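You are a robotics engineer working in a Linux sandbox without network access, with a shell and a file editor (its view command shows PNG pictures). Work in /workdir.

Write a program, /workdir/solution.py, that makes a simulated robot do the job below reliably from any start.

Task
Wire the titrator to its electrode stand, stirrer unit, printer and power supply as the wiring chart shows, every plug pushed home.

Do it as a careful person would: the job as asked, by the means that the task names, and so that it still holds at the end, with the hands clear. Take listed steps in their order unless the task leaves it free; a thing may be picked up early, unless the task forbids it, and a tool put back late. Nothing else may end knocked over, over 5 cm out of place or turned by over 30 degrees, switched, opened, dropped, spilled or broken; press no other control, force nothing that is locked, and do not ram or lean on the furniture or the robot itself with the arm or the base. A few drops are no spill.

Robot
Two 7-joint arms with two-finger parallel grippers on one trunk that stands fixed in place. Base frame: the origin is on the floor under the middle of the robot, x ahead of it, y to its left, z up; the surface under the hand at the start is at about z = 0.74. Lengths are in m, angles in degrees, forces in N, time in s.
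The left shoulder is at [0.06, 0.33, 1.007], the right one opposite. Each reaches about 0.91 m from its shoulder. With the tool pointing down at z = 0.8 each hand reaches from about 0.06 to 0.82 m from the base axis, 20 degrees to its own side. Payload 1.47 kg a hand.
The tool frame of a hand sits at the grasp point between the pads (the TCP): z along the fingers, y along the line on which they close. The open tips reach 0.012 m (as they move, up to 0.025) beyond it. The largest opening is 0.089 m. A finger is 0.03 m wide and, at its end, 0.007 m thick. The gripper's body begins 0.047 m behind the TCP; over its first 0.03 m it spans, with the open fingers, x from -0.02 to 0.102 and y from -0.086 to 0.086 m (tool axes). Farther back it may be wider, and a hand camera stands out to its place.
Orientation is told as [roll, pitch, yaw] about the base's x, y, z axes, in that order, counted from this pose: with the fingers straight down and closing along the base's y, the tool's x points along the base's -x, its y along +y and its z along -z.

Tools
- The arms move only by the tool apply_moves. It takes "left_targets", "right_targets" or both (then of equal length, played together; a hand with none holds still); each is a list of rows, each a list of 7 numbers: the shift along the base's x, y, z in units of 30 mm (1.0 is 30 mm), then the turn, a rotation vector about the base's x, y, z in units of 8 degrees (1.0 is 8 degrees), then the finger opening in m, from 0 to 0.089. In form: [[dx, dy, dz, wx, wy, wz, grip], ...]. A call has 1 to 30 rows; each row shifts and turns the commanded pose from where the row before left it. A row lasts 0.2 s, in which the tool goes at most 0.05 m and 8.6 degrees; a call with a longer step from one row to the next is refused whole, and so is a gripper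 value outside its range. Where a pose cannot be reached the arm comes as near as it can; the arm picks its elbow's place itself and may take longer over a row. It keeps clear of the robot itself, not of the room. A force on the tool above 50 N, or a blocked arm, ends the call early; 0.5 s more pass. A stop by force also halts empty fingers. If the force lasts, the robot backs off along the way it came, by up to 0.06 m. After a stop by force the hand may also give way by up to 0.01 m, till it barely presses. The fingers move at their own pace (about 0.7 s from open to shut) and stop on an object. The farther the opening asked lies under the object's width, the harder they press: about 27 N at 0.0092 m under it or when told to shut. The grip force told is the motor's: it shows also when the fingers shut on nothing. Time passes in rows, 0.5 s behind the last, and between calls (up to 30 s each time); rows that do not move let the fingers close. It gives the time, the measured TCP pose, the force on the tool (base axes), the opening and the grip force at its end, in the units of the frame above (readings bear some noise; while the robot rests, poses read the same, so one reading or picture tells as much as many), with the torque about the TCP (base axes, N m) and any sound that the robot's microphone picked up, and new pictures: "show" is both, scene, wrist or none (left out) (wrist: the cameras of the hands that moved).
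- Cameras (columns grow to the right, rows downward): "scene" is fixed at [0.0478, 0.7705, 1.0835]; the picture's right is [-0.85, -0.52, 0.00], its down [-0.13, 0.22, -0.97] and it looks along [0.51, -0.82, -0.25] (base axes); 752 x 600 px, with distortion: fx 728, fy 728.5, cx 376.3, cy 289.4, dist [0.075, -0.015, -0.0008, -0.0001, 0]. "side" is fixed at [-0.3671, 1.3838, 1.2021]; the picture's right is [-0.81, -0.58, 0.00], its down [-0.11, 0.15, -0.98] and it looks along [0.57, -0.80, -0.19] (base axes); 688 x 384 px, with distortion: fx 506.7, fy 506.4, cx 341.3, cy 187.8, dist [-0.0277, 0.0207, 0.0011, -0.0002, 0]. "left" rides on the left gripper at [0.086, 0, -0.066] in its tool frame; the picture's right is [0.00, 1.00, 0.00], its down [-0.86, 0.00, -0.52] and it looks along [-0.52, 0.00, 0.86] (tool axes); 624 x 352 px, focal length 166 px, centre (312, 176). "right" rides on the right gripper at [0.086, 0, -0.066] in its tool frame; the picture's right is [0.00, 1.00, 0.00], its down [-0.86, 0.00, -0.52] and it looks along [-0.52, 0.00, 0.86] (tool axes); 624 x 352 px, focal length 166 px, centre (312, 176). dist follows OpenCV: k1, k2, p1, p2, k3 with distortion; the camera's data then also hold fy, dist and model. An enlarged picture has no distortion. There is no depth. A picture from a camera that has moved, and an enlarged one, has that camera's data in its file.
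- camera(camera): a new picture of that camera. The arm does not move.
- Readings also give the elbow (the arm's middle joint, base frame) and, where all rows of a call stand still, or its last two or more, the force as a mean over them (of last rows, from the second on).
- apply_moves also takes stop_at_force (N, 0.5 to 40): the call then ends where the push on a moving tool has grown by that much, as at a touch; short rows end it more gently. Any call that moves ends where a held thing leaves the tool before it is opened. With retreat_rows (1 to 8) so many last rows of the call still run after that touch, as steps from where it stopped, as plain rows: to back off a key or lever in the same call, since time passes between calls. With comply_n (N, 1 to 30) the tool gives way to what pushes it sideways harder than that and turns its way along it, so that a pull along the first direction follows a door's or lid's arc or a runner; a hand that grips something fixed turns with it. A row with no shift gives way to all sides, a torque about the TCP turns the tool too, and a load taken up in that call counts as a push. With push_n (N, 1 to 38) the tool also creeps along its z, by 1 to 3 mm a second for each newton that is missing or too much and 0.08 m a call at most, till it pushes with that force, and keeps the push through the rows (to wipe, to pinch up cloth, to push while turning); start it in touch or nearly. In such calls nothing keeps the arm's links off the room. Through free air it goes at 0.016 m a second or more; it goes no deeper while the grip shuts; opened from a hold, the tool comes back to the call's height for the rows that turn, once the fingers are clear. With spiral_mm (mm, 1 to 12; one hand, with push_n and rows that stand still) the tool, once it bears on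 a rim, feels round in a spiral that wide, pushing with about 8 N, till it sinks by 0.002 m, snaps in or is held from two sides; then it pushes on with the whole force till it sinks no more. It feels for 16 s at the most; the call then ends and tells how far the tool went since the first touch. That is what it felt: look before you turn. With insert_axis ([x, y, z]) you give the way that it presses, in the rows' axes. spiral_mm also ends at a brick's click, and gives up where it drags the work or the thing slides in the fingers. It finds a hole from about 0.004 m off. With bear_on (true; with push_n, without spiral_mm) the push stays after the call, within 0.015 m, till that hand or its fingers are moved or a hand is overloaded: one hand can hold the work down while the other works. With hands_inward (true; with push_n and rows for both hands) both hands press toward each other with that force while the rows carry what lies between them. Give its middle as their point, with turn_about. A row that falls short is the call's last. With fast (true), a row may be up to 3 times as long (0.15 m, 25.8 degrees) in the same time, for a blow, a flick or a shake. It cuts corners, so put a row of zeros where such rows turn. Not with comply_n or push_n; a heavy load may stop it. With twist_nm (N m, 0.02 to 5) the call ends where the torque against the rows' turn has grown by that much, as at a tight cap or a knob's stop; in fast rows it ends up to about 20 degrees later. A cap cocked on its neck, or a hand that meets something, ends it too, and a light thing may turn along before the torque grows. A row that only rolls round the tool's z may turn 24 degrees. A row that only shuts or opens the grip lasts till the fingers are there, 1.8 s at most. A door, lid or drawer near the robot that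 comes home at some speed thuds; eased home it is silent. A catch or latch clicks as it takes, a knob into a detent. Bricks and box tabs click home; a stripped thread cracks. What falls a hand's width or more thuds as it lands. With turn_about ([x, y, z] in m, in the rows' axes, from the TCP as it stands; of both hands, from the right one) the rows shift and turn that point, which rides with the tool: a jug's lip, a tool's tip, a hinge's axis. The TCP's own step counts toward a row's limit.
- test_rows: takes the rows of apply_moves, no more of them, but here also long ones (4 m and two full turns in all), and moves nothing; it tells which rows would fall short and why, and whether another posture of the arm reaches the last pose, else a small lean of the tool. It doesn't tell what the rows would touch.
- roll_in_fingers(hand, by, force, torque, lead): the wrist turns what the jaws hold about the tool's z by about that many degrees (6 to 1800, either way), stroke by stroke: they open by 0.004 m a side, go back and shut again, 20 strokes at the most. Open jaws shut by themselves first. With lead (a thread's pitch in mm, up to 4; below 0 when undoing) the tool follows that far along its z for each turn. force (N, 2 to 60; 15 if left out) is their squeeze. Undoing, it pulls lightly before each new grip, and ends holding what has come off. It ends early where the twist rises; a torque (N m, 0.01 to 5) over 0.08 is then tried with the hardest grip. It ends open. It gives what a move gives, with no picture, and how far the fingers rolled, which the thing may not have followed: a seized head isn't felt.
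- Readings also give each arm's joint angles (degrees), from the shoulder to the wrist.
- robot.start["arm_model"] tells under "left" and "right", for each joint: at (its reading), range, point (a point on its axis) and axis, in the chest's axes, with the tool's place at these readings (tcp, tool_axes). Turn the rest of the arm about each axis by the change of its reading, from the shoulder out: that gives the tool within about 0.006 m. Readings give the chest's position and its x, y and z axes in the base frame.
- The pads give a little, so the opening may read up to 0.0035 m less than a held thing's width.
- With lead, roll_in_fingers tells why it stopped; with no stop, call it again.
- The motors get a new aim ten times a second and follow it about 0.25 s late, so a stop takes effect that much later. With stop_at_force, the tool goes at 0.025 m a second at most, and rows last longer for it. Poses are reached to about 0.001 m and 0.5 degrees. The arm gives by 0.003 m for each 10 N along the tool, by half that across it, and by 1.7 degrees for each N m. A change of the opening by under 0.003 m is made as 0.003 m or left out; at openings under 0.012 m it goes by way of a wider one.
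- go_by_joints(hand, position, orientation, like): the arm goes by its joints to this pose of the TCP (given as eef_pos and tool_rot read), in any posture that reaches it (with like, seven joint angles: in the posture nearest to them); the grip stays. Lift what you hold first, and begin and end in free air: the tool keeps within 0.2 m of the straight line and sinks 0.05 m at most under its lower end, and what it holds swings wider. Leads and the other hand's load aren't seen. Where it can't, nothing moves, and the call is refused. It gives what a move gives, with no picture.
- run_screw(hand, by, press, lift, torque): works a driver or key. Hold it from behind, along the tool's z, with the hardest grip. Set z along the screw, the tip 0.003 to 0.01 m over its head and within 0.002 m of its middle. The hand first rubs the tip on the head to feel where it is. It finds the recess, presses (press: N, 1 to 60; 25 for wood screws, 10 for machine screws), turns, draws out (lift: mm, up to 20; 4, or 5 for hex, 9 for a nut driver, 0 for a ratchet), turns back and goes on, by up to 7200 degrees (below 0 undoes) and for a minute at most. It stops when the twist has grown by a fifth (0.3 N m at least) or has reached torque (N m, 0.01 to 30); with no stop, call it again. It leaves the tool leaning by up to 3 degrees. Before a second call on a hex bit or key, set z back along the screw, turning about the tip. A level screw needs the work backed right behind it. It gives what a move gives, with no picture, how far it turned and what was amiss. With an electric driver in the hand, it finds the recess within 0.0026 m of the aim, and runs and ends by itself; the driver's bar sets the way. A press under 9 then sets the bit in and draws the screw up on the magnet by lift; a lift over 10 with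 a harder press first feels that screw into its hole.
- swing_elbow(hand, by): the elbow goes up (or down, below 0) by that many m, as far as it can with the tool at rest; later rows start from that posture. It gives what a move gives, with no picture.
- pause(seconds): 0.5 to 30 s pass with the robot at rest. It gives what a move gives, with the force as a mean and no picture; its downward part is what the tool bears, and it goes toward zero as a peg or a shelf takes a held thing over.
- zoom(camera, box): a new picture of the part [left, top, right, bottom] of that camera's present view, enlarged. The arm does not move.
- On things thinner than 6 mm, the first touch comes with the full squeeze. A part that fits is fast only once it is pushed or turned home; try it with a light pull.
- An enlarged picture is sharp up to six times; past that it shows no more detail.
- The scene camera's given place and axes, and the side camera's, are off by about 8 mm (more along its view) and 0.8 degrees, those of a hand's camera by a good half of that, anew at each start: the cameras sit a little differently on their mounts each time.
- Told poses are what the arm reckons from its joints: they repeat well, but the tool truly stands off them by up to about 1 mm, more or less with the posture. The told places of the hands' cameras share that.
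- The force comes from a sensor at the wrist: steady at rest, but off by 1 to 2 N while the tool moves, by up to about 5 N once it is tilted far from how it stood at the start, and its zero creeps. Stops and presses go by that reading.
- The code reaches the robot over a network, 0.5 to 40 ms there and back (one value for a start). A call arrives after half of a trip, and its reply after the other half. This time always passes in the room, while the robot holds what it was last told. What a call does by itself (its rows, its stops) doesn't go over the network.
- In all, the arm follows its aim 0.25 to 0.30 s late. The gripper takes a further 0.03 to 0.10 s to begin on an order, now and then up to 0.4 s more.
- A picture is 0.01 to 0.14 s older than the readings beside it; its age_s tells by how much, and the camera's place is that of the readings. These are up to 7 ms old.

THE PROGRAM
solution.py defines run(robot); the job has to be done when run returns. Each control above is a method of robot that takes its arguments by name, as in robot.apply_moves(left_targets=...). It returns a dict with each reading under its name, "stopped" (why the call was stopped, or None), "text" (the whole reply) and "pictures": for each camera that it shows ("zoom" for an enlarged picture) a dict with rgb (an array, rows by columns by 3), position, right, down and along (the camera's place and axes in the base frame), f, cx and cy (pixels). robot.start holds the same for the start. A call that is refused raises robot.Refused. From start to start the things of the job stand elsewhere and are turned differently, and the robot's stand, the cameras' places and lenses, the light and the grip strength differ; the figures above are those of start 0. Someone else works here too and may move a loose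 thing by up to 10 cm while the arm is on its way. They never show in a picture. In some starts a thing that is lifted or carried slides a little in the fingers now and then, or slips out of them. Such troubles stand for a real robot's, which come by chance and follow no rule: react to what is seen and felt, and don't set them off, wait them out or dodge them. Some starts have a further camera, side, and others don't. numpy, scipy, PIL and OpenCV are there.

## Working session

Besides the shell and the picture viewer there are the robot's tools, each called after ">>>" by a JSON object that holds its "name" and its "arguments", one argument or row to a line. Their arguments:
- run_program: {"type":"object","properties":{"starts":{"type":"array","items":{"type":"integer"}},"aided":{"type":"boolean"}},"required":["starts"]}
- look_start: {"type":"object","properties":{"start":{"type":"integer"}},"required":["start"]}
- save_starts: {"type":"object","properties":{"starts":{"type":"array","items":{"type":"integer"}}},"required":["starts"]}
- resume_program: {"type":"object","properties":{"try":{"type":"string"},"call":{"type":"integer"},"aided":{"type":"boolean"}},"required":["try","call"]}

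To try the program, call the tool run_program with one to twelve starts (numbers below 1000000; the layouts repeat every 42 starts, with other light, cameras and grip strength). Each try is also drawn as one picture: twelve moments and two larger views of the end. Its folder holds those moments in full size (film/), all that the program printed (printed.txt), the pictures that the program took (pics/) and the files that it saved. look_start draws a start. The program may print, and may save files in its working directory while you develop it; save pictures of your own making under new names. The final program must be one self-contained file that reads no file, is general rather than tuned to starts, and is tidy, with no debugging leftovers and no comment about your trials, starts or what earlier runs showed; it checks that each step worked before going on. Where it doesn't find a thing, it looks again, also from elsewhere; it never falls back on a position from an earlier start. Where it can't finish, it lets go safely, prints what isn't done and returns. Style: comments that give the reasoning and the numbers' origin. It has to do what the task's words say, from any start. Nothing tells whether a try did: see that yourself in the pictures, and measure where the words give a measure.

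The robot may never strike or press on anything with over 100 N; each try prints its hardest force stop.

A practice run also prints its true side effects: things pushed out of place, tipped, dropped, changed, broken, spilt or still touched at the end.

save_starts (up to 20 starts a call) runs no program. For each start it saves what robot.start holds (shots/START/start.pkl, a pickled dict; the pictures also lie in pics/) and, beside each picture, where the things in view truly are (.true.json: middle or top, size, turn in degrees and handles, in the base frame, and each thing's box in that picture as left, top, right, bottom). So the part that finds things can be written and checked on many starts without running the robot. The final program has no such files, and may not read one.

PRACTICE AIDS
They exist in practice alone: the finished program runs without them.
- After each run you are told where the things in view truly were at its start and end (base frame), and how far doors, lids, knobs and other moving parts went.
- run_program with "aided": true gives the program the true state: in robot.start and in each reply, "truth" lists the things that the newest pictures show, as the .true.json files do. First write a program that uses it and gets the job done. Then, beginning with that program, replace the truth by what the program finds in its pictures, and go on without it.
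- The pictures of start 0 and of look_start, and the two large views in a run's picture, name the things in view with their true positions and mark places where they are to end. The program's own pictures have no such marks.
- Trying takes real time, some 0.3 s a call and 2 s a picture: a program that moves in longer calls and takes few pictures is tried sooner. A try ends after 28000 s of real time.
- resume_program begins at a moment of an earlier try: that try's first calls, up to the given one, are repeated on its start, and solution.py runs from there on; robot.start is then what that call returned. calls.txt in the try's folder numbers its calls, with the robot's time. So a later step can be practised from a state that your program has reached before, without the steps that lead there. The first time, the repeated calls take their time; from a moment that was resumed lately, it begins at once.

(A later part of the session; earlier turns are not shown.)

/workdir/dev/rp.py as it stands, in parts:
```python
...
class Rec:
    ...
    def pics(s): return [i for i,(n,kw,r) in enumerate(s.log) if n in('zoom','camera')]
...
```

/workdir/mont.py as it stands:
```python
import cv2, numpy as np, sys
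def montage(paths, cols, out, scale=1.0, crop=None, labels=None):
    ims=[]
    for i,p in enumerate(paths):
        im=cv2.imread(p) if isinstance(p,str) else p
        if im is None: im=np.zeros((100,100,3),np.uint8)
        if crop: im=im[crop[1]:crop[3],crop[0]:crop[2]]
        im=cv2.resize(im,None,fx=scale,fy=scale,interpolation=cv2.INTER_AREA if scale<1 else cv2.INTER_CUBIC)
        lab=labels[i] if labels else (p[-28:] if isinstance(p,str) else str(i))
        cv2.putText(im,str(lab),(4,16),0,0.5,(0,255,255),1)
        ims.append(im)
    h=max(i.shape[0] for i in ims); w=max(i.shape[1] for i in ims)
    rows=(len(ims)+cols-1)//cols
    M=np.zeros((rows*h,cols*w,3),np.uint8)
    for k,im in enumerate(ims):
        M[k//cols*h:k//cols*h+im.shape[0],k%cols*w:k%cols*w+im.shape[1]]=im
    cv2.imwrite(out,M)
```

>>> {"name": "run_program", "arguments": {
  "starts": [268,269,270,271,272,273,274,275,276,277,278,279],
  "aided": true
}}

```text
start 268: the program ran to its end; ended at 764 s after 431 calls; force stops 0; side effects: none; picture: runs/038_start268/film.png
truly, at the start (base frame, m): red lead middle [0.308, 0.088, 0.743]; red plug middle [0.411, 0.127, 0.746], turned -86.0 degrees; red plug middle [0.421, 0.081, 0.747], turned -82.0 degrees; yellow lead middle [0.295, 0.32, 0.742]; yellow plug middle [0.393, 0.373, 0.746], turned -76.0 degrees; yellow plug middle [0.406, 0.319, 0.746], turned -76.0 degrees; blue lead middle [0.327, -0.155, 0.742]; blue plug middle [0.428, -0.111, 0.746], turned -81.0 degrees; blue plug middle [0.437, -0.166, 0.746], turned -81.0 degrees; black lead middle [0.316, -0.007, 0.745]; black plug middle [0.421, 0.027, 0.746], turned -84.0 degrees; black plug middle [0.425, -0.026, 0.746], turned -87.0 degrees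; printer middle [0.586, -0.092, 0.787], turned -89.0 degrees; stirrer unit middle [0.588, 0.305, 0.779], turned -90.0 degrees; electrode stand middle [0.56, 0.43, 0.85], turned -92.0 degrees; power supply middle [0.56, -0.226, 0.779], turned -86.0 degrees
truly, at the end (base frame, m): red lead middle [0.381, 0.315, 0.756]; red plug middle [0.477, 0.434, 0.785], turned -92.0 degrees; red plug middle [0.497, 0.196, 0.785], turned -89.0 degrees; yellow lead middle [0.391, 0.213, 0.758]; yellow plug middle [0.504, 0.305, 0.785], turned -90.0 degrees; yellow plug middle [0.499, 0.12, 0.785], turned -88.0 degrees; blue lead middle [0.393, -0.024, 0.758]; blue plug middle [0.5, 0.044, 0.785], turned -88.0 degrees; blue plug middle [0.501, -0.094, 0.785], turned -89.0 degrees; black lead middle [0.384, -0.119, 0.757]; black plug middle [0.501, 0.006, 0.786], turned -89.0 degrees; black plug middle [0.475, -0.232, 0.785], turned -86.0 degrees; electrode stand middle [0.561, 0.43, 0.85], turned -92.0 degrees; stirrer unit middle [0.588, 0.305, 0.779], turned -90.0 degrees

start 269: the program ran to its end; ended at 728 s after 401 calls; force stops 0; side effects: none; picture: runs/038_start269/film.png
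truly, at the start (base frame, m): red lead middle [0.38, 0.186, 0.742]; red plug middle [0.478, 0.24, 0.746], turned -75.0 degrees; red plug middle [0.492, 0.186, 0.746], turned -75.0 degrees; yellow lead middle [0.286, 0.323, 0.739]; yellow plug middle [0.391, 0.36, 0.746], turned -85.0 degrees; yellow plug middle [0.396, 0.304, 0.746], turned -85.0 degrees; blue lead middle [0.33, -0.271, 0.742]; blue plug middle [0.438, -0.255, 0.746], turned -96.0 degrees; blue plug middle [0.432, -0.311, 0.746], turned -96.0 degrees; black lead middle [0.358, -0.069, 0.742]; black plug middle [0.453, -0.013, 0.746], turned -74.0 degrees; black plug middle [0.468, -0.066, 0.746], turned -74.0 degrees; stirrer unit middle [0.63, 0.258, 0.779], turned -90.0 degrees; titrator middle [0.624, 0.057, 0.821], turned -91.0 degrees; electrode stand middle [0.615, 0.382, 0.85], turned -93.0 degrees; printer middle [0.607, -0.145, 0.787], turned -95.0 degrees
truly, at the end (base frame, m): red lead middle [0.43, 0.271, 0.757]; red plug middle [0.532, 0.386, 0.785], turned -92.0 degrees; red plug middle [0.543, 0.154, 0.785], turned -91.0 degrees; yellow lead middle [0.434, 0.163, 0.756]; yellow plug middle [0.547, 0.257, 0.785], turned -90.0 degrees; yellow plug middle [0.541, 0.078, 0.785], turned -92.0 degrees; blue lead middle [0.423, -0.061, 0.756]; blue plug middle [0.538, 0.002, 0.785], turned -91.0 degrees; blue plug middle [0.522, -0.137, 0.785], turned -95.0 degrees; black lead middle [0.439, -0.163, 0.761]; black plug middle [0.538, -0.036, 0.785], turned -91.0 degrees; black plug middle [0.553, -0.28, 0.785], turned -90.0 degrees; electrode stand middle [0.615, 0.382, 0.85], turned -93.0 degrees

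start 270: the program ran to its end; ended at 728 s after 376 calls; force stops 0; side effects: none; picture: runs/038_start270/film.png
truly, at the start (base frame, m): red lead middle [0.348, 0.011, 0.742]; red plug middle [0.417, 0.095, 0.746], turned -53.0 degrees; red plug middle [0.449, 0.059, 0.746], turned -55.0 degrees; yellow lead middle [0.333, 0.328, 0.742]; yellow plug middle [0.415, 0.404, 0.746], turned -62.0 degrees; yellow plug middle [0.441, 0.354, 0.746], turned -62.0 degrees; blue lead middle [0.314, -0.314, 0.742]; blue plug middle [0.399, -0.243, 0.746], turned -65.0 degrees; blue plug middle [0.422, -0.294, 0.746], turned -65.0 degrees; black lead middle [0.363, -0.162, 0.742]; black plug middle [0.443, -0.096, 0.746], turned -63.0 degrees; black plug middle [0.476, -0.139, 0.746], turned -67.0 degrees; printer middle [0.628, -0.152, 0.787], turned -92.0 degrees; titrator middle [0.607, 0.051, 0.821], turned -85.0 degrees; power supply middle [0.638, -0.28, 0.779], turned -90.0 degrees; stirrer unit middle [0.6, 0.253, 0.779], turned -89.0 degrees
truly, at the end (base frame, m): red lead middle [0.413, 0.265, 0.757]; red plug middle [0.529, 0.376, 0.785], turned -92.0 degrees; red plug middle [0.516, 0.139, 0.785], turned -86.0 degrees; yellow lead middle [0.41, 0.152, 0.757]; yellow plug middle [0.516, 0.252, 0.785], turned -89.0 degrees; yellow plug middle [0.522, 0.063, 0.785], turned -85.0 degrees; blue lead middle [0.427, -0.082, 0.757]; blue plug middle [0.527, -0.013, 0.785], turned -85.0 degrees; blue plug middle [0.542, -0.149, 0.785], turned -92.0 degrees; black lead middle [0.436, -0.172, 0.758]; black plug middle [0.53, -0.051, 0.785], turned -85.0 degrees; black plug middle [0.553, -0.28, 0.785], turned -90.0 degrees; electrode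 stand middle [0.612, 0.373, 0.85], turned -92.0 degrees

start 271: the program ran to its end; ended at 774 s after 419 calls; force stops 0; side effects: none; picture: runs/038_start271/film.png
truly, at the start (base frame, m): red lead middle [0.368, 0.133, 0.742]; red plug middle [0.475, 0.167, 0.746], turned -87.0 degrees; red plug middle [0.478, 0.111, 0.746], turned -87.0 degrees; yellow lead middle [0.292, 0.409, 0.74]; yellow plug middle [0.398, 0.444, 0.746], turned -87.0 degrees; yellow plug middle [0.401, 0.388, 0.746], turned -87.0 degrees; blue lead middle [0.408, -0.225, 0.742]; blue plug middle [0.493, -0.155, 0.746], turned -65.0 degrees; blue plug middle [0.517, -0.206, 0.746], turned -65.0 degrees; black lead middle [0.363, -0.057, 0.742]; black plug middle [0.465, -0.015, 0.746], turned -82.0 degrees; black plug middle [0.472, -0.071, 0.746], turned -82.0 degrees; printer middle [0.612, -0.096, 0.787], turned -85.0 degrees; titrator middle [0.614, 0.104, 0.821], turned -89.0 degrees; power supply middle [0.632, -0.235, 0.779], turned -91.0 degrees
truly, at the end (base frame, m): red lead middle [0.418, 0.311, 0.757]; red plug middle [0.523, 0.432, 0.785], turned -84.0 degrees; red plug middle [0.53, 0.197, 0.785], turned -89.0 degrees; yellow lead middle [0.434, 0.212, 0.757]; yellow plug middle [0.555, 0.305, 0.785], turned -90.0 degrees; yellow plug middle [0.53, 0.121, 0.785], turned -90.0 degrees; blue lead middle [0.422, -0.036, 0.756]; blue plug middle [0.53, 0.045, 0.785], turned -89.0 degrees; blue plug middle [0.528, -0.104, 0.785], turned -83.0 degrees; black lead middle [0.432, -0.114, 0.759]; black plug middle [0.531, 0.007, 0.786], turned -89.0 degrees; black plug middle [0.547, -0.233, 0.785], turned -91.0 degrees; electrode stand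 middle [0.606, 0.44, 0.85], turned -84.0 degrees

start 272: the program ran to its end; ended at 1307 s after 702 calls; force stops 0; side effects: none; picture: runs/038_start272/film.png
truly, at the start (base frame, m): red lead middle [0.481, 0.097, 0.744]; red plug middle [0.592, 0.124, 0.747], turned -90.0 degrees; red plug middle [0.59, 0.068, 0.746], turned -90.0 degrees; yellow lead middle [0.496, 0.224, 0.743]; yellow plug middle [0.598, 0.267, 0.746], turned -81.0 degrees; yellow plug middle [0.607, 0.212, 0.746], turned -81.0 degrees; blue lead middle [0.372, -0.327, 0.736]; blue plug middle [0.48, -0.314, 0.746], turned -98.0 degrees; blue plug middle [0.472, -0.37, 0.746], turned -98.0 degrees; black lead middle [0.439, -0.022, 0.743]; black plug middle [0.55, -0.034, 0.746], turned -111.0 degrees; black plug middle [0.529, -0.086, 0.746], turned -111.0 degrees; printer middle [0.709, -0.252, 0.787], turned -86.0 degrees
truly, at the end (base frame, m): red lead middle [0.567, 0.099, 0.761]; red plug middle [0.649, 0.276, 0.785], turned -83.0 degrees; red plug middle [0.642, 0.04, 0.785], turned -89.0 degrees; yellow lead middle [0.578, 0.105, 0.774]; yellow plug middle [0.64, 0.135, 0.785], turned -87.0 degrees; yellow plug middle [0.642, -0.035, 0.785], turned -93.0 degrees; blue lead middle [0.529, -0.186, 0.758]; blue plug middle [0.641, -0.112, 0.785], turned -90.0 degrees; blue plug middle [0.623, -0.256, 0.785], turned -89.0 degrees; black lead middle [0.521, -0.259, 0.759]; black plug middle [0.641, -0.15, 0.786], turned -90.0 degrees; black plug middle [0.616, -0.372, 0.785], turned -90.0 degrees

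start 273: the program ran to its end; ended at 642 s after 349 calls; force stops 0; side effects: none; picture: runs/038_start273/film.png
truly, at the start (base frame, m): red lead middle [0.367, -0.009, 0.742]; red plug middle [0.466, 0.034, 0.746], turned -82.0 degrees; red plug middle [0.485, -0.021, 0.746], turned -85.0 degrees; yellow lead middle [0.445, 0.144, 0.742]; yellow plug middle [0.552, 0.134, 0.746], turned -109.0 degrees; yellow plug middle [0.538, 0.082, 0.746], turned -113.0 degrees; blue lead middle [0.353, -0.425, 0.741]; blue plug middle [0.44, -0.357, 0.746], turned -66.0 degrees; blue plug middle [0.462, -0.409, 0.746], turned -66.0 degrees; black lead middle [0.39, -0.219, 0.742]; black plug middle [0.494, -0.182, 0.746], turned -85.0 degrees; black plug middle [0.498, -0.238, 0.746], turned -85.0 degrees; titrator middle [0.656, -0.099, 0.821], turned -91.0 degrees; stirrer unit middle [0.688, 0.105, 0.779], turned -90.0 degrees; electrode stand middle [0.655, 0.228, 0.85], turned -88.0 degrees; printer middle [0.676, -0.304, 0.787], turned -95.0 degrees
truly, at the end (base frame, m): red lead middle [0.466, 0.116, 0.756]; red plug middle [0.572, 0.225, 0.785], turned -88.0 degrees; red plug middle [0.575, -0.002, 0.785], turned -92.0 degrees; yellow lead middle [0.479, 0.016, 0.759]; yellow plug middle [0.604, 0.105, 0.785], turned -90.0 degrees; yellow plug middle [0.573, -0.078, 0.785], turned -91.0 degrees; blue lead middle [0.473, -0.221, 0.757]; blue plug middle [0.57, -0.154, 0.785], turned -91.0 degrees; blue plug middle [0.591, -0.297, 0.785], turned -95.0 degrees; black lead middle [0.471, -0.311, 0.758]; black plug middle [0.57, -0.192, 0.785], turned -91.0 degrees; black plug middle [0.582, -0.429, 0.785], turned -94.0 degrees

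start 274: the program ran to its end; ended at 1139 s after 631 calls; force stops 0; side effects: none; picture: runs/038_start274/film.png
truly, at the start (base frame, m): red lead middle [0.286, 0.064, 0.744]; red plug middle [0.387, 0.017, 0.747], turned -129.0 degrees; red plug middle [0.354, -0.025, 0.746], turned -129.0 degrees; yellow lead middle [0.334, 0.148, 0.743]; yellow plug middle [0.43, 0.201, 0.746], turned -73.0 degrees; yellow plug middle [0.448, 0.148, 0.746], turned -73.0 degrees; blue lead middle [0.232, -0.352, 0.738]; blue plug middle [0.323, -0.29, 0.746], turned -71.0 degrees; blue plug middle [0.341, -0.343, 0.746], turned -71.0 degrees; black lead middle [0.313, -0.043, 0.742]; black plug middle [0.422, -0.041, 0.746], turned -103.0 degrees; black plug middle [0.41, -0.096, 0.746], turned -102.0 degrees; stirrer unit middle [0.573, 0.15, 0.779], turned -88.0 degrees; titrator middle [0.585, -0.047, 0.821], turned -88.0 degrees; electrode stand middle [0.559, 0.278, 0.85], turned -96.0 degrees; printer middle [0.563, -0.251, 0.787], turned -97.0 degrees
truly, at the end (base frame, m): red lead middle [0.383, 0.158, 0.758]; red plug middle [0.476, 0.286, 0.785], turned -95.0 degrees; red plug middle [0.498, 0.045, 0.785], turned -88.0 degrees; yellow lead middle [0.39, 0.038, 0.757]; yellow plug middle [0.489, 0.146, 0.785], turned -88.0 degrees; yellow plug middle [0.5, -0.031, 0.785], turned -88.0 degrees; blue lead middle [0.382, -0.148, 0.758]; blue plug middle [0.501, -0.107, 0.785], turned -88.0 degrees; blue plug middle [0.478, -0.241, 0.785], turned -97.0 degrees; black lead middle [0.398, -0.265, 0.758]; black plug middle [0.503, -0.145, 0.786], turned -88.0 degrees; black plug middle [0.503, -0.38, 0.785], turned -90.0 degrees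; power supply middle [0.588, -0.38, 0.779], turned -90.0 degrees; electrode stand middle [0.56, 0.278, 0.85], turned -95.0 degrees; printer middle [0.563, -0.251, 0.787], turned -97.0 degrees

start 275: the program ran to its end; ended at 677 s after 364 calls; force stops 0; side effects: none; picture: runs/038_start275/film.png
truly, at the start (base frame, m): red lead middle [0.459, 0.088, 0.742]; red plug middle [0.546, 0.159, 0.746], turned -66.0 degrees; red plug middle [0.569, 0.108, 0.746], turned -66.0 degrees; yellow lead middle [0.424, 0.372, 0.742]; yellow plug middle [0.535, 0.358, 0.746], turned -112.0 degrees; yellow plug middle [0.514, 0.306, 0.746], turned -112.0 degrees; blue lead middle [0.474, -0.343, 0.742]; blue plug middle [0.583, -0.335, 0.746], turned -101.0 degrees; blue plug middle [0.573, -0.39, 0.746], turned -101.0 degrees; black lead middle [0.48, -0.158, 0.742]; black plug middle [0.575, -0.102, 0.746], turned -74.0 degrees; black plug middle [0.59, -0.156, 0.746], turned -74.0 degrees; printer middle [0.713, -0.195, 0.787], turned -90.0 degrees; titrator middle [0.722, 0.008, 0.821], turned -85.0 degrees; power supply middle [0.706, -0.354, 0.779], turned -107.0 degrees; stirrer unit middle [0.728, 0.211, 0.779], turned -93.0 degrees
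truly, at the end (base frame, m): red lead middle [0.518, 0.209, 0.757]; red plug middle [0.62, 0.333, 0.785], turned -85.0 degrees; red plug middle [0.63, 0.095, 0.785], turned -85.0 degrees; yellow lead middle [0.533, 0.111, 0.756]; yellow plug middle [0.645, 0.215, 0.785], turned -93.0 degrees; yellow plug middle [0.637, 0.02, 0.785], turned -85.0 degrees; blue lead middle [0.526, -0.124, 0.758]; blue plug middle [0.642, -0.056, 0.785], turned -85.0 degrees; blue plug middle [0.628, -0.196, 0.785], turned -90.0 degrees; black lead middle [0.528, -0.198, 0.758]; black plug middle [0.646, -0.094, 0.785], turned -84.0 degrees; black plug middle [0.624, -0.329, 0.785], turned -108.0 degrees

start 276: the program ran to its end; ended at 669 s after 363 calls; force stops 0; side effects: none; picture: runs/038_start276/film.png
truly, at the start (base frame, m): red lead middle [0.503, 0.047, 0.743]; red plug middle [0.61, 0.079, 0.746], turned -85.0 degrees; red plug middle [0.613, 0.03, 0.746], turned -86.0 degrees; yellow lead middle [0.503, 0.202, 0.742]; yellow plug middle [0.591, 0.271, 0.746], turned -66.0 degrees; yellow plug middle [0.613, 0.22, 0.746], turned -67.0 degrees; blue lead middle [0.37, -0.347, 0.737]; blue plug middle [0.442, -0.265, 0.747], turned -56.0 degrees; blue plug middle [0.473, -0.311, 0.746], turned -56.0 degrees; black lead middle [0.448, -0.171, 0.742]; black plug middle [0.544, -0.129, 0.746], turned -68.0 degrees; black plug middle [0.565, -0.181, 0.746], turned -68.0 degrees
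truly, at the end (base frame, m): red lead middle [0.531, 0.216, 0.757]; red plug middle [0.629, 0.326, 0.785], turned -92.0 degrees; red plug middle [0.647, 0.098, 0.785], turned -90.0 degrees; yellow lead middle [0.54, 0.117, 0.758]; yellow plug middle [0.655, 0.205, 0.785], turned -90.0 degrees; yellow plug middle [0.647, 0.022, 0.785], turned -90.0 degrees; blue lead middle [0.541, -0.135, 0.757]; blue plug middle [0.645, -0.055, 0.785], turned -89.0 degrees; blue plug middle [0.653, -0.204, 0.785], turned -91.0 degrees; black lead middle [0.538, -0.185, 0.758]; black plug middle [0.645, -0.093, 0.785], turned -89.0 degrees; black plug middle [0.638, -0.325, 0.785], turned -98.0 degrees

start 277: the program ran to its end; ended at 2975 s after 1752 calls; force stops 0; side effects: none; picture: runs/038_start277/film.png
truly, at the start (base frame, m): red lead middle [0.381, 0.005, 0.742]; red plug middle [0.463, 0.082, 0.746], turned -61.0 degrees; red plug middle [0.49, 0.033, 0.746], turned -61.0 degrees; yellow lead middle [0.33, 0.225, 0.742]; yellow plug middle [0.442, 0.232, 0.746], turned -101.0 degrees; yellow plug middle [0.431, 0.177, 0.746], turned -101.0 degrees; blue lead middle [0.329, -0.349, 0.742]; blue plug middle [0.437, -0.332, 0.746], turned -96.0 degrees; blue plug middle [0.431, -0.388, 0.746], turned -96.0 degrees; black lead middle [0.341, -0.1, 0.744]; black plug middle [0.451, -0.083, 0.747], turned -97.0 degrees; black plug middle [0.443, -0.141, 0.746], turned -96.0 degrees; stirrer unit middle [0.638, 0.155, 0.779], turned -90.0 degrees; electrode stand middle [0.618, 0.275, 0.85], turned -86.0 degrees; titrator middle [0.618, -0.052, 0.821], turned -87.0 degrees; printer middle [0.613, -0.252, 0.787], turned -92.0 degrees
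truly, at the end (base frame, m): red lead middle [0.425, 0.159, 0.757]; red plug middle [0.535, 0.27, 0.785], turned -86.0 degrees; red plug middle [0.53, 0.039, 0.785], turned -88.0 degrees; yellow lead middle [0.437, 0.061, 0.756]; yellow plug middle [0.555, 0.155, 0.785], turned -90.0 degrees; yellow plug middle [0.533, -0.036, 0.785], turned -89.0 degrees; blue lead middle [0.424, -0.179, 0.756]; blue plug middle [0.534, -0.114, 0.784], turned -84.0 degrees; blue plug middle [0.528, -0.248, 0.785], turned -92.0 degrees; black lead middle [0.386, -0.15, 0.757]; black plug middle [0.537, -0.151, 0.785], turned -87.0 degrees; black plug middle [0.422, -0.215, 0.752], turned -125.0 degrees; power supply middle [0.639, -0.379, 0.779], turned -90.0 degrees
Not done: the black lead is not plugged into the power supply.

start 278: the program ran to its end; ended at 783 s after 440 calls; force stops 0; side effects: none; picture: runs/038_start278/film.png
truly, at the start (base frame, m): red lead middle [0.246, 0.103, 0.74]; red plug middle [0.357, 0.12, 0.746], turned -96.0 degrees; red plug middle [0.351, 0.064, 0.746], turned -96.0 degrees; yellow lead middle [0.328, 0.412, 0.742]; yellow plug middle [0.439, 0.428, 0.746], turned -97.0 degrees; yellow plug middle [0.432, 0.372, 0.746], turned -97.0 degrees; blue lead middle [0.306, -0.133, 0.742]; blue plug middle [0.416, -0.15, 0.746], turned -114.0 degrees; blue plug middle [0.392, -0.201, 0.746], turned -114.0 degrees; black lead middle [0.286, -0.082, 0.744]; black plug middle [0.368, -0.007, 0.746], turned -64.0 degrees; black plug middle [0.392, -0.057, 0.747], turned -67.0 degrees; printer middle [0.563, -0.153, 0.787], turned -86.0 degrees; titrator middle [0.556, 0.047, 0.821], turned -93.0 degrees; power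 supply middle [0.58, -0.286, 0.779], turned -99.0 degrees; stirrer unit middle [0.546, 0.251, 0.779], turned -87.0 degrees
truly, at the end (base frame, m): red lead middle [0.38, 0.265, 0.758]; red plug middle [0.498, 0.373, 0.785], turned -85.0 degrees; red plug middle [0.479, 0.147, 0.785], turned -94.0 degrees; yellow lead middle [0.381, 0.177, 0.757]; yellow plug middle [0.505, 0.257, 0.785], turned -90.0 degrees; yellow plug middle [0.474, 0.071, 0.785], turned -94.0 degrees; blue lead middle [0.365, -0.083, 0.757]; blue plug middle [0.467, -0.005, 0.785], turned -93.0 degrees; blue plug middle [0.477, -0.159, 0.785], turned -86.0 degrees; black lead middle [0.376, -0.16, 0.757]; black plug middle [0.465, -0.043, 0.785], turned -94.0 degrees; black plug middle [0.496, -0.272, 0.785], turned -99.0 degrees; electrode stand middle [0.581, 0.38, 0.85], turned -86.0 degrees; power supply middle [0.58, -0.286, 0.779], turned -99.0 degrees

start 279: the program ran to its end; ended at 1152 s after 618 calls; force stops 0; side effects: none; picture: runs/038_start279/film.png
truly, at the start (base frame, m): red lead middle [0.501, 0.05, 0.743]; red plug middle [0.608, 0.069, 0.746], turned -95.0 degrees; red plug middle [0.61, 0.011, 0.746], turned -95.0 degrees; yellow lead middle [0.484, 0.214, 0.744]; yellow plug middle [0.575, 0.279, 0.746], turned -68.0 degrees; yellow plug middle [0.596, 0.227, 0.746], turned -68.0 degrees; blue lead middle [0.404, -0.179, 0.743]; blue plug middle [0.509, -0.221, 0.746], turned -125.0 degrees; blue plug middle [0.47, -0.261, 0.746], turned -125.0 degrees; black lead middle [0.411, -0.094, 0.743]; black plug middle [0.491, -0.017, 0.747], turned -63.0 degrees; black plug middle [0.517, -0.067, 0.746], turned -62.0 degrees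; stirrer unit middle [0.73, 0.202, 0.779], turned -93.0 degrees; printer middle [0.729, -0.204, 0.787], turned -96.0 degrees; electrode stand middle [0.738, 0.33, 0.85], turned -90.0 degrees; titrator middle [0.738, 0.0, 0.821], turned -90.0 degrees
truly, at the end (base frame, m): red lead middle [0.545, 0.2, 0.757]; red plug middle [0.655, 0.33, 0.785], turned -90.0 degrees; red plug middle [0.655, 0.095, 0.785], turned -90.0 degrees; yellow lead middle [0.544, 0.106, 0.758]; yellow plug middle [0.646, 0.205, 0.785], turned -93.0 degrees; yellow plug middle [0.655, 0.019, 0.785], turned -90.0 degrees; blue lead middle [0.541, -0.122, 0.757]; blue plug middle [0.653, -0.057, 0.785], turned -90.0 degrees; blue plug middle [0.645, -0.195, 0.785], turned -96.0 degrees; black lead middle [0.55, -0.219, 0.757]; black plug middle [0.653, -0.095, 0.786], turned -90.0 degrees; black plug middle [0.652, -0.329, 0.785], turned -91.0 degrees
```

```bash
cd /workdir && python3 dev/ev.py 038 | grep -v entries | cut -c1-120 | uniq -c -f2 | head -120
```

```text
      1 038_start268 connects 11 calls 432 real 1544 home 1 2 2 2 2 2 2 2 | 
      1 038_start269 connects 10 calls 402 real 1523 home 1 2 1 2 1 3 2 2 | 
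      1     [47] TROUBLE the blue plug has slid in the fingers
      1     [265] TROUBLE the yellow plug has slid in the fingers
      1 038_start270 connects 9 calls 377 real 1462 home 2 2 2 2 2 1 0 1 | 
      1     [123] TROUBLE there is no room beside the red plug
      1 038_start271 connects 11 calls 420 real 1584 home 2 2 3 2 2 3 2 2 | 
      1     [122] TROUBLE the red plug is out of reach
      1     [299] TROUBLE there is no room beside the blue plug
      1     [362] TROUBLE there is no room beside the black plug
      1 038_start272 connects 20 calls 703 real 2349 home 1 3 2 2 2 1 1 2 | 
      2     [243] TROUBLE the fingers met something beside the red plug
      1     [274] TROUBLE the red plug lies badly
      1     [301] TROUBLE the red plug has slid in the fingers
      1     [430] TROUBLE the black plug lies badly
      2     [442] TROUBLE the black plug is not where it was seen
      6     [465] TROUBLE the black plug is not home
      2     [598] TROUBLE the black plug is not squarely in the fingers
      1     [641] TROUBLE the black plug lies badly
      1 038_start273 connects 8 calls 350 real 1370 home 2 1 1 1 1 2 2 2 | 
      1 038_start274 connects 19 calls 632 real 2041 home 1 1 1 2 1 1 2 2 | 
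      1     [121] TROUBLE the fingers met something beside the red plug
      6     [260] TROUBLE there is no room beside the yellow plug
      1     [446] TROUBLE the fingers met something beside the blue plug
      1     [498] TROUBLE the black plug has moved
      1     [510] TROUBLE the black plug is not where it was seen
      1     [521] TROUBLE the black plug is not home
      1     [533] TROUBLE the black plug is not where it was seen
      2     [544] TROUBLE the black plug is not home
      1 038_start275 connects 9 calls 365 real 1419 home 1 2 1 2 2 2 2 2 | 
      1     [270] TROUBLE there is no room beside the blue plug
      1 038_start276 connects 9 calls 364 real 1444 home 2 2 1 2 1 3 2 2 | 
      1     [120] TROUBLE the red plug is out of reach
      1 038_start277 connects 60 calls 1753 real 4698 home 0 -19 1 2 2 3 2 1 | Not done: the black lead is not plugged into the 
      1     [107] pushed False 38.29 slid 35.34
      1     [115] TROUBLE the black plug does not go home
      1     [127] TROUBLE the black plug is not where it was seen
      1     [196] TROUBLE the red plug has slid in the fingers
      1     [260] TROUBLE there is no room beside the red plug
      2     [383] TROUBLE the black plug is not where it was seen
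      1     [410] TROUBLE the black plug is not home
      1     [425] TROUBLE the black plug has moved
      2     [436] TROUBLE the black plug is not home
      1     [478] TROUBLE the black plug has moved
      6     [508] TROUBLE the black plug has slid in the fingers
      1     [672] TROUBLE the black plug is not home
      1     [686] TROUBLE the black plug is not where it was seen
     38     [715] TROUBLE the black plug has slid in the fingers
      1 038_start278 connects 10 calls 441 real 1613 home 2 2 2 1 3 2 1 1 | 
      1     [166] TROUBLE the red plug has slid in the fingers
      1     [300] pushed False 39.86 slid 62.01
      1     [308] TROUBLE the yellow plug does not go home
      1 038_start279 connects 18 calls 619 real 2068 home 1 2 3 3 2 1 2 2 | 
      2     [188] TROUBLE there is no room beside the red plug
      1     [235] TROUBLE the red plug is out of reach
      1     [409] TROUBLE the black plug lies badly
      1     [436] TROUBLE the black plug is tilted in the fingers
      1     [459] TROUBLE the black plug is out of reach
      1     [485] TROUBLE the black plug is tilted in the fingers
      1     [496] TROUBLE the black plug is not home
      1     [509] TROUBLE the black cord is not to be got at
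      1     [520] TROUBLE the black plug is not home
      1     [532] TROUBLE the black plug is not where it was seen
      1     [559] TROUBLE the black plug is not home
```

```bash
cd /workdir && grep "CONNECT\|TROUBLE\|DRAW\|drawn\|pinched\|pushed\|lay down\|RETRIEVE" runs/038_start277/dbg.txt | cut -c1-165 | head -90
```

```text
[28] CONNECT blu>tit [440.5 -332.8 746.5|0.0 0.0 -10.0] failures 0 wound 0 goal None
[56] pushed True 7.82 slid 0.06
[63] CONNECT bla>pow [445.9 -144.3 746.5|0.0 0.0 -10.0] failures 0 wound 0 goal None
[107] pushed False 38.29 slid 35.34
[109] lay down [455.3 -306.1 746.5|0.0 0.0 0.0]
[115] TROUBLE the black plug does not go home
[119] CONNECT bla>tit [465.0 -94.4 746.5|0.0 0.0 70.0] failures 0 wound 0 goal None
[127] TROUBLE the black plug is not where it was seen
[131] CONNECT yel>tit [433.8 177.8 746.5|0.0 0.0 -10.0] failures 0 wound 0 goal None
[162] pushed True 13.46 slid 0.89
[169] CONNECT red>ele [466.0 82.0 746.5|0.0 0.0 30.0] failures 0 wound 0 goal None
[190] lay down [397.9 236.8 746.5|0.0 0.0 0.0]
[196] TROUBLE the red plug has slid in the fingers
[200] CONNECT red>ele [407.2 236.6 746.5|0.0 0.0 10.0] failures 1 wound 0 goal None
[231] pushed True 7.55 slid -0.51
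[238] CONNECT red>tit [505.2 44.4 746.5|0.0 0.0 -40.0] failures 0 wound 0 goal None
[250] DRAW left red>tit [505.2 44.4 746.5|0.0 0.0 -40.0] wound 25 at 27 cost 108 [382.2 233.7 765.0|0.0 0.0 88.0] to [447.93 353.7 746.5]
[255] pinched 3.20
[256] drawn [448.3 353.1 768.8|-0.2 -0.3 87.7] 3.20 
[260] TROUBLE there is no room beside the red plug
[264] CONNECT red>tit [497.8 93.3 746.5|0.0 0.0 -80.0] failures 1 wound 0 goal None
[295] pushed True 18.36 slid 0.85
[302] CONNECT yel>sti [453.1 216.9 746.5|0.0 0.0 70.0] failures 0 wound 0 goal None
[332] pushed True 9.70 slid 0.38
[339] CONNECT blu>pri [429.9 -377.5 746.5|0.0 0.0 -80.0] failures 0 wound 0 goal None
[368] pushed True 7.89 slid 0.73
[375] CONNECT bla>pow [558.0 -322.4 746.5|0.0 0.0 100.0] failures 1 wound 0 goal None
[383] TROUBLE the black plug is not where it was seen
[389] CONNECT bla>tit [528.0 -272.4 746.5|0.0 0.0 110.0] failures 1 wound 0 goal None
[397] TROUBLE the black plug is not where it was seen
[410] TROUBLE the black plug is not home
[414] CONNECT bla>tit [359.6 588.2 746.5|0.0 0.0 10.0] failures 2 wound 0 goal None
[425] TROUBLE the black plug has moved
[436] TROUBLE the black plug is not home
[449] RETRIEVE bla>pow 46 [0.5 -0.29 0.75]
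[453] DRAW right bla>pow [525.9 -275.2 746.5|0.0 0.0 24.8] wound 0 at 2 cost 8 [485.0 -293.3 765.0|0.0 0.0 12.8] to [414.74 -303.29 746.5]
[458] pinched 3.20
[459] drawn [415.1 -303.7 769.3|0.2 0.1 12.6] 3.20 
[463] TROUBLE the black plug is not home
[467] CONNECT bla>pow [449.3 -264.6 746.5|0.0 0.0 90.0] failures 5 wound 0 goal None
[478] TROUBLE the black plug has moved
[484] CONNECT bla>tit [448.5 -262.9 746.5|0.0 0.0 100.0] failures 3 wound 0 goal None
[502] lay down [434.7 -233.9 746.5|0.0 0.0 0.0]
[508] TROUBLE the black plug has slid in the fingers
[514] CONNECT bla>tit [443.1 -219.0 746.5|0.0 0.0 50.0] failures 4 wound 0 goal None
[531] lay down [434.7 -233.7 746.5|0.0 0.0 0.0]
[537] TROUBLE the black plug has slid in the fingers
[541] CONNECT bla>tit [425.0 -208.8 746.5|0.0 0.0 50.0] failures 5 wound 0 goal None
[558] lay down [444.7 -231.3 746.5|0.0 0.0 0.0]
[564] TROUBLE the black plug has slid in the fingers
[568] CONNECT bla>tit [436.5 -214.1 746.5|0.0 0.0 50.0] failures 6 wound 0 goal None
[585] lay down [434.7 -236.3 746.5|0.0 0.0 0.0]
[591] TROUBLE the black plug has slid in the fingers
[595] CONNECT bla>tit [429.3 -222.3 746.5|0.0 0.0 40.0] failures 7 wound 0 goal None
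[612] lay down [434.7 -235.3 746.5|0.0 0.0 0.0]
[618] TROUBLE the black plug has slid in the fingers
[622] CONNECT bla>tit [426.2 -210.1 746.5|0.0 0.0 50.0] failures 8 wound 0 goal None
[639] lay down [434.7 -232.8 746.5|0.0 0.0 0.0]
[645] TROUBLE the black plug has slid in the fingers
[658] RETRIEVE bla>pow 46 [0.47 -0.1 0.75]
[662] DRAW right bla>pow [494.6 -95.6 746.5|0.0 0.0 2.0] wound 0 at 14 cost 56 [361.6 -29.1 765.0|0.0 0.0 4.0] to [344.74 -39.15 746.5]
[667] pinched 3.60
[668] drawn [345.0 -39.2 769.0|0.3 0.1 3.7] 3.20 
[672] TROUBLE the black plug is not home
[676] CONNECT bla>pow [562.0 -695.4 746.5|0.0 0.0 0.0] failures 7 wound 0 goal None
[686] TROUBLE the black plug is not where it was seen
[692] CONNECT bla>pow [426.3 -214.7 746.5|0.0 0.0 50.0] failures 8 wound 0 goal None
[709] lay down [434.7 -235.6 746.5|0.0 0.0 0.0]
[715] TROUBLE the black plug has slid in the fingers
[719] CONNECT bla>pow [427.5 -215.5 746.5|0.0 0.0 50.0] failures 9 wound 0 goal None
[736] lay down [434.7 -237.3 746.5|0.0 0.0 0.0]
[742] TROUBLE the black plug has slid in the fingers
[746] CONNECT bla>pow [425.9 -220.0 746.5|0.0 0.0 50.0] failures 10 wound 0 goal None
[763] lay down [444.7 -231.8 746.5|0.0 0.0 0.0]
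[769] TROUBLE the black plug has slid in the fingers
[773] CONNECT bla>pow [434.1 -213.3 746.5|0.0 0.0 50.0] failures 11 wound 0 goal None
[790] lay down [434.7 -233.8 746.5|0.0 0.0 0.0]
[796] TROUBLE the black plug has slid in the fingers
[800] CONNECT bla>tit [469.8 -70.4 746.5|0.0 0.0 20.0] failures 9 wound 0 goal None
[830] pushed True 11.51 slid 0.73
[837] CONNECT bla>pow [421.0 -213.2 746.5|0.0 0.0 60.0] failures 12 wound 0 goal None
[854] lay down [436.6 -235.8 746.5|0.0 0.0 0.0]
[860] TROUBLE the black plug has slid in the fingers
[864] CONNECT bla>pow [427.7 -220.2 746.5|0.0 0.0 50.0] failures 13 wound 0 goal None
[881] lay down [446.6 -231.7 746.5|0.0 0.0 0.0]
[887] TROUBLE the black plug has slid in the fingers
[891] CONNECT bla>pow [434.4 -207.9 746.5|0.0 0.0 60.0] failures 14 wound 0 goal None
[908] lay down [446.6 -229.8 746.5|0.0 0.0 0.0]
[914] TROUBLE the black plug has slid in the fingers
[918] CONNECT bla>pow [435.2 -211.1 746.5|0.0 0.0 60.0] failures 15 wound 0 goal None
```

```bash
cd /workdir && awk -F'[][]' '($2>=63 && $2<=131) || ($2>=514 && $2<=565)' runs/038_start277/dbg.txt | grep -v "plugs [ryb][el][dlu]" | cut -c1-170; python3 - <<'E'
import sys; sys.path.insert(0,'dev')
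from rp import *
R=Rec('038_start277')
print([i for i in R.pics() if 60<i<131 or 370<i<400 or 510<i<565])
E
```

```text
[63] plugs black 0.83 [445.9 -144.3 746.5|0.0 0.0 -10.0] 46 0.73 [449.1 -139.3 746.5|0.0 0.0 -10.0] 6 0.70 [457.1 -81.3 746.5|0.0 0.0 -10.0] 28 0.48 [446.5 -144.8 746.5|0
[63] plan 2.41 bla>pow yel>tit red>ele red>tit yel>sti blu>pri bla>tit
[63] CONNECT bla>pow [445.9 -144.3 746.5|0.0 0.0 -10.0] failures 0 wound 0 goal None
[66] right wound False [30. -46. -40. 125. -28. 93. -137.] 
[69] above 0.71 [2.9 4.1 0.0|0.0 0.0 3.5] 0.73
[69] entry [0. 0. 30.] 0 direct 0 solid 0
[72] hover [-4.4 -0.7 0.0|0.0 0.0 -0.1] 0.98
[74] down [0.7 0.2 -0.2|-0.2 0.4 -0.2] False
[75] light 16.00 2.20
[76] width 16.00 [10.3 0.0 -20.4|0.0 0.0 0.0]
[79] hold 16.30 [7.2 0.2 -20.3|0.1 -2.3 -0.4] 0.84
[81] face power supply 0.83 fit [-0.2 0.7 0.9|-0.0 0.1 0.9] 1.00
[84] hold 16.30 [7.3 0.1 -20.3|0.2 -2.0 -0.4] 0.93
[84] lineup face [-0.1 -0.5 -1.2|0.0 0.0 0.0] 1.00
[86] touch [0.87 0.83 -0.54] [-1.09 -0.24 -0.1]
[87] push [0.97 0.15 -1.15] [-7.34 0.94 1.1] 
[88] push [1.98 -0.19 -1.85] [-9.6 -0.04 -0.2] 
[89] push [2.71 -0.04 -3.] [-12.9 -0.36 0.6] 
[90] push [4.57 0.39 -2.99] [-10.93 0.61 -2.3] 
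[91] push [8.3 0.62 -3.34] [-13. -0.17 0.4] 
[92] push [13.25 0.48 -2.04] [-7.9 -0.08 -0.2] 
[93] push [17.56 0.3 -1.24] [-8.1 -0.09 -0.2] 
[94] push [20.43 0.79 -2.05] [-8.8 -0.12 0.6] 
[95] push [22.74 0.79 -1.99] [-13.21 0.13 1.9] 
[96] push [23.95 -0.47 -2.54] [-14.57 -1.12 0.9] 
[97] push [26.43 -2.92 -3.8] [-16.79 -3.3 0.4] 
[98] push [26.82 -2.85 -4.35] [-20.18 -3.83 2.4] 
[99] push [27.32 -3.56 -4.15] [-22.62 -2.61 2.1] 
[100] push [27.69 -3.66 -4.5] [-26.21 -2.94 1.6] 
[101] push [28.07 -3.72 -4.9] [-28.22 -2.61 1.1] 
[102] push [29.34 -3.87 -5.49] [-29.75 -1.87 0.] 
[103] push [31. -3.73 -6.25] [-29.78 -1.07 -0.9] 
[104] push [33.1 -3.66 -6.75] [-29.4 -0.45 -1.6] 
[105] push [35.52 -3.81 -6.54] [-30.64 0.5 -1.2] 
[106] push [35.59 -3.75 -6.59] [-38.29 -1.07 3.9] 
[107] eased [35.34 -4.35 -5.99] [-5.41 0.21 2.4]
[107] pushed False 38.29 slid 35.34
[109] lay down [455.3 -306.1 746.5|0.0 0.0 0.0]
[115] TROUBLE the black plug does not go home
[119] plugs black 0.72 [483.0 -325.4 746.5|0.0 0.0 -30.0] 46 0.57 [465.0 -94.4 746.5|0.0 0.0 70.0] 46 0.56 [467.3 -87.6 746.5|0.0 0.0 70.0] 13 0.48 [457.1 -81.3 746.5|0.0
[119] plan 2.03 bla>tit yel>tit red>ele red>tit yel>sti blu>pri bla>pow
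[119] CONNECT bla>tit [465.0 -94.4 746.5|0.0 0.0 70.0] failures 0 wound 0 goal None
[122] right wound False [31. -47. -40. 125. -28. 94. -136.] 
[125] above 0.51 [15.2 0.5 0.0|0.0 0.0 27.9] 0.26
[127] TROUBLE the black plug is not where it was seen
[131] plugs black 0.74 [483.4 -326.3 746.5|0.0 0.0 -30.0] 46 0.48 [483.0 -325.4 746.5|0.0 0.0 -30.0] 46 0.45 [562.4 -345.3 746.5|0.0 0.0 90.0] 5 0.43 [464.4 -94.3 746.5|0
[131] plan 1.36 yel>tit red>ele red>tit yel>sti blu>pri bla>tit bla>pow
[131] CONNECT yel>tit [433.8 177.8 746.5|0.0 0.0 -10.0] failures 0 wound 0 goal None
[514] plugs black 0.74 [443.1 -219.0 746.5|0.0 0.0 50.0] 46
[514] plan 0.00 bla>tit
[514] CONNECT bla>tit [443.1 -219.0 746.5|0.0 0.0 50.0] failures 4 wound 0 goal None
[517] right wound False [30. -46. -40. 125. -28. 94. -136.] 
[520] above 0.75 [-1.4 -0.3 0.0|0.0 0.0 -4.4] 0.46
[520] entry [0. 0. 30.] 0 direct 0 solid 0
[523] hover [9.4 2.1 0.0|0.0 0.0 3.4] 0.44
[525] down [0.2 -1.1 -0.5|0.3 0.0 0.0] False
[526] light 15.20 0.10
[527] light 13.10 2.10
[528] width 12.70 [10.9 0.0 -19.9|0.0 0.0 0.0]
[531] hold 12.70 [8.2 0.1 -17.2|-0.0 -8.5 -0.0] 0.90
[531] lay down [434.7 -233.7 746.5|0.0 0.0 0.0]
[537] TROUBLE the black plug has slid in the fingers
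[541] plugs black 0.80 [425.0 -208.8 746.5|0.0 0.0 50.0] 46
[541] plan 0.00 bla>tit
[541] CONNECT bla>tit [425.0 -208.8 746.5|0.0 0.0 50.0] failures 5 wound 0 goal None
[544] right wound False [30. -46. -40. 125. -28. 93. -137.] 
[547] above 0.81 [-1.0 1.8 0.0|0.0 0.0 3.5] 0.54
[547] entry [0. 0. 30.] 0 direct 0 solid 0
[550] hover [9.0 2.1 0.0|0.0 0.0 2.3] 0.47
[552] down [0.2 0.4 0.7|0.1 -0.3 -0.1] False
[553] light 14.80 0.00
[554] light 13.10 2.60
[555] width 13.10 [10.7 -0.0 -21.2|0.0 0.0 0.0]
[558] hold 12.70 [9.3 0.1 -18.6|-0.0 -8.2 -0.0] 0.90
[558] lay down [444.7 -231.3 746.5|0.0 0.0 0.0]
[564] TROUBLE the black plug has slid in the fingers
[61, 63, 69, 72, 79, 81, 84, 117, 119, 125, 129, 373, 375, 381, 387, 389, 395, 512, 514, 520, 523, 531, 539, 541, 547, 550, 558]
```

```bash
cd /workdir && rm -f v/m1.png; python3 dev/rp.py 038_start277 "[69,72,79,84,125,381,395,512,520,523,531,558]" 1
```

```text
(no output)
```

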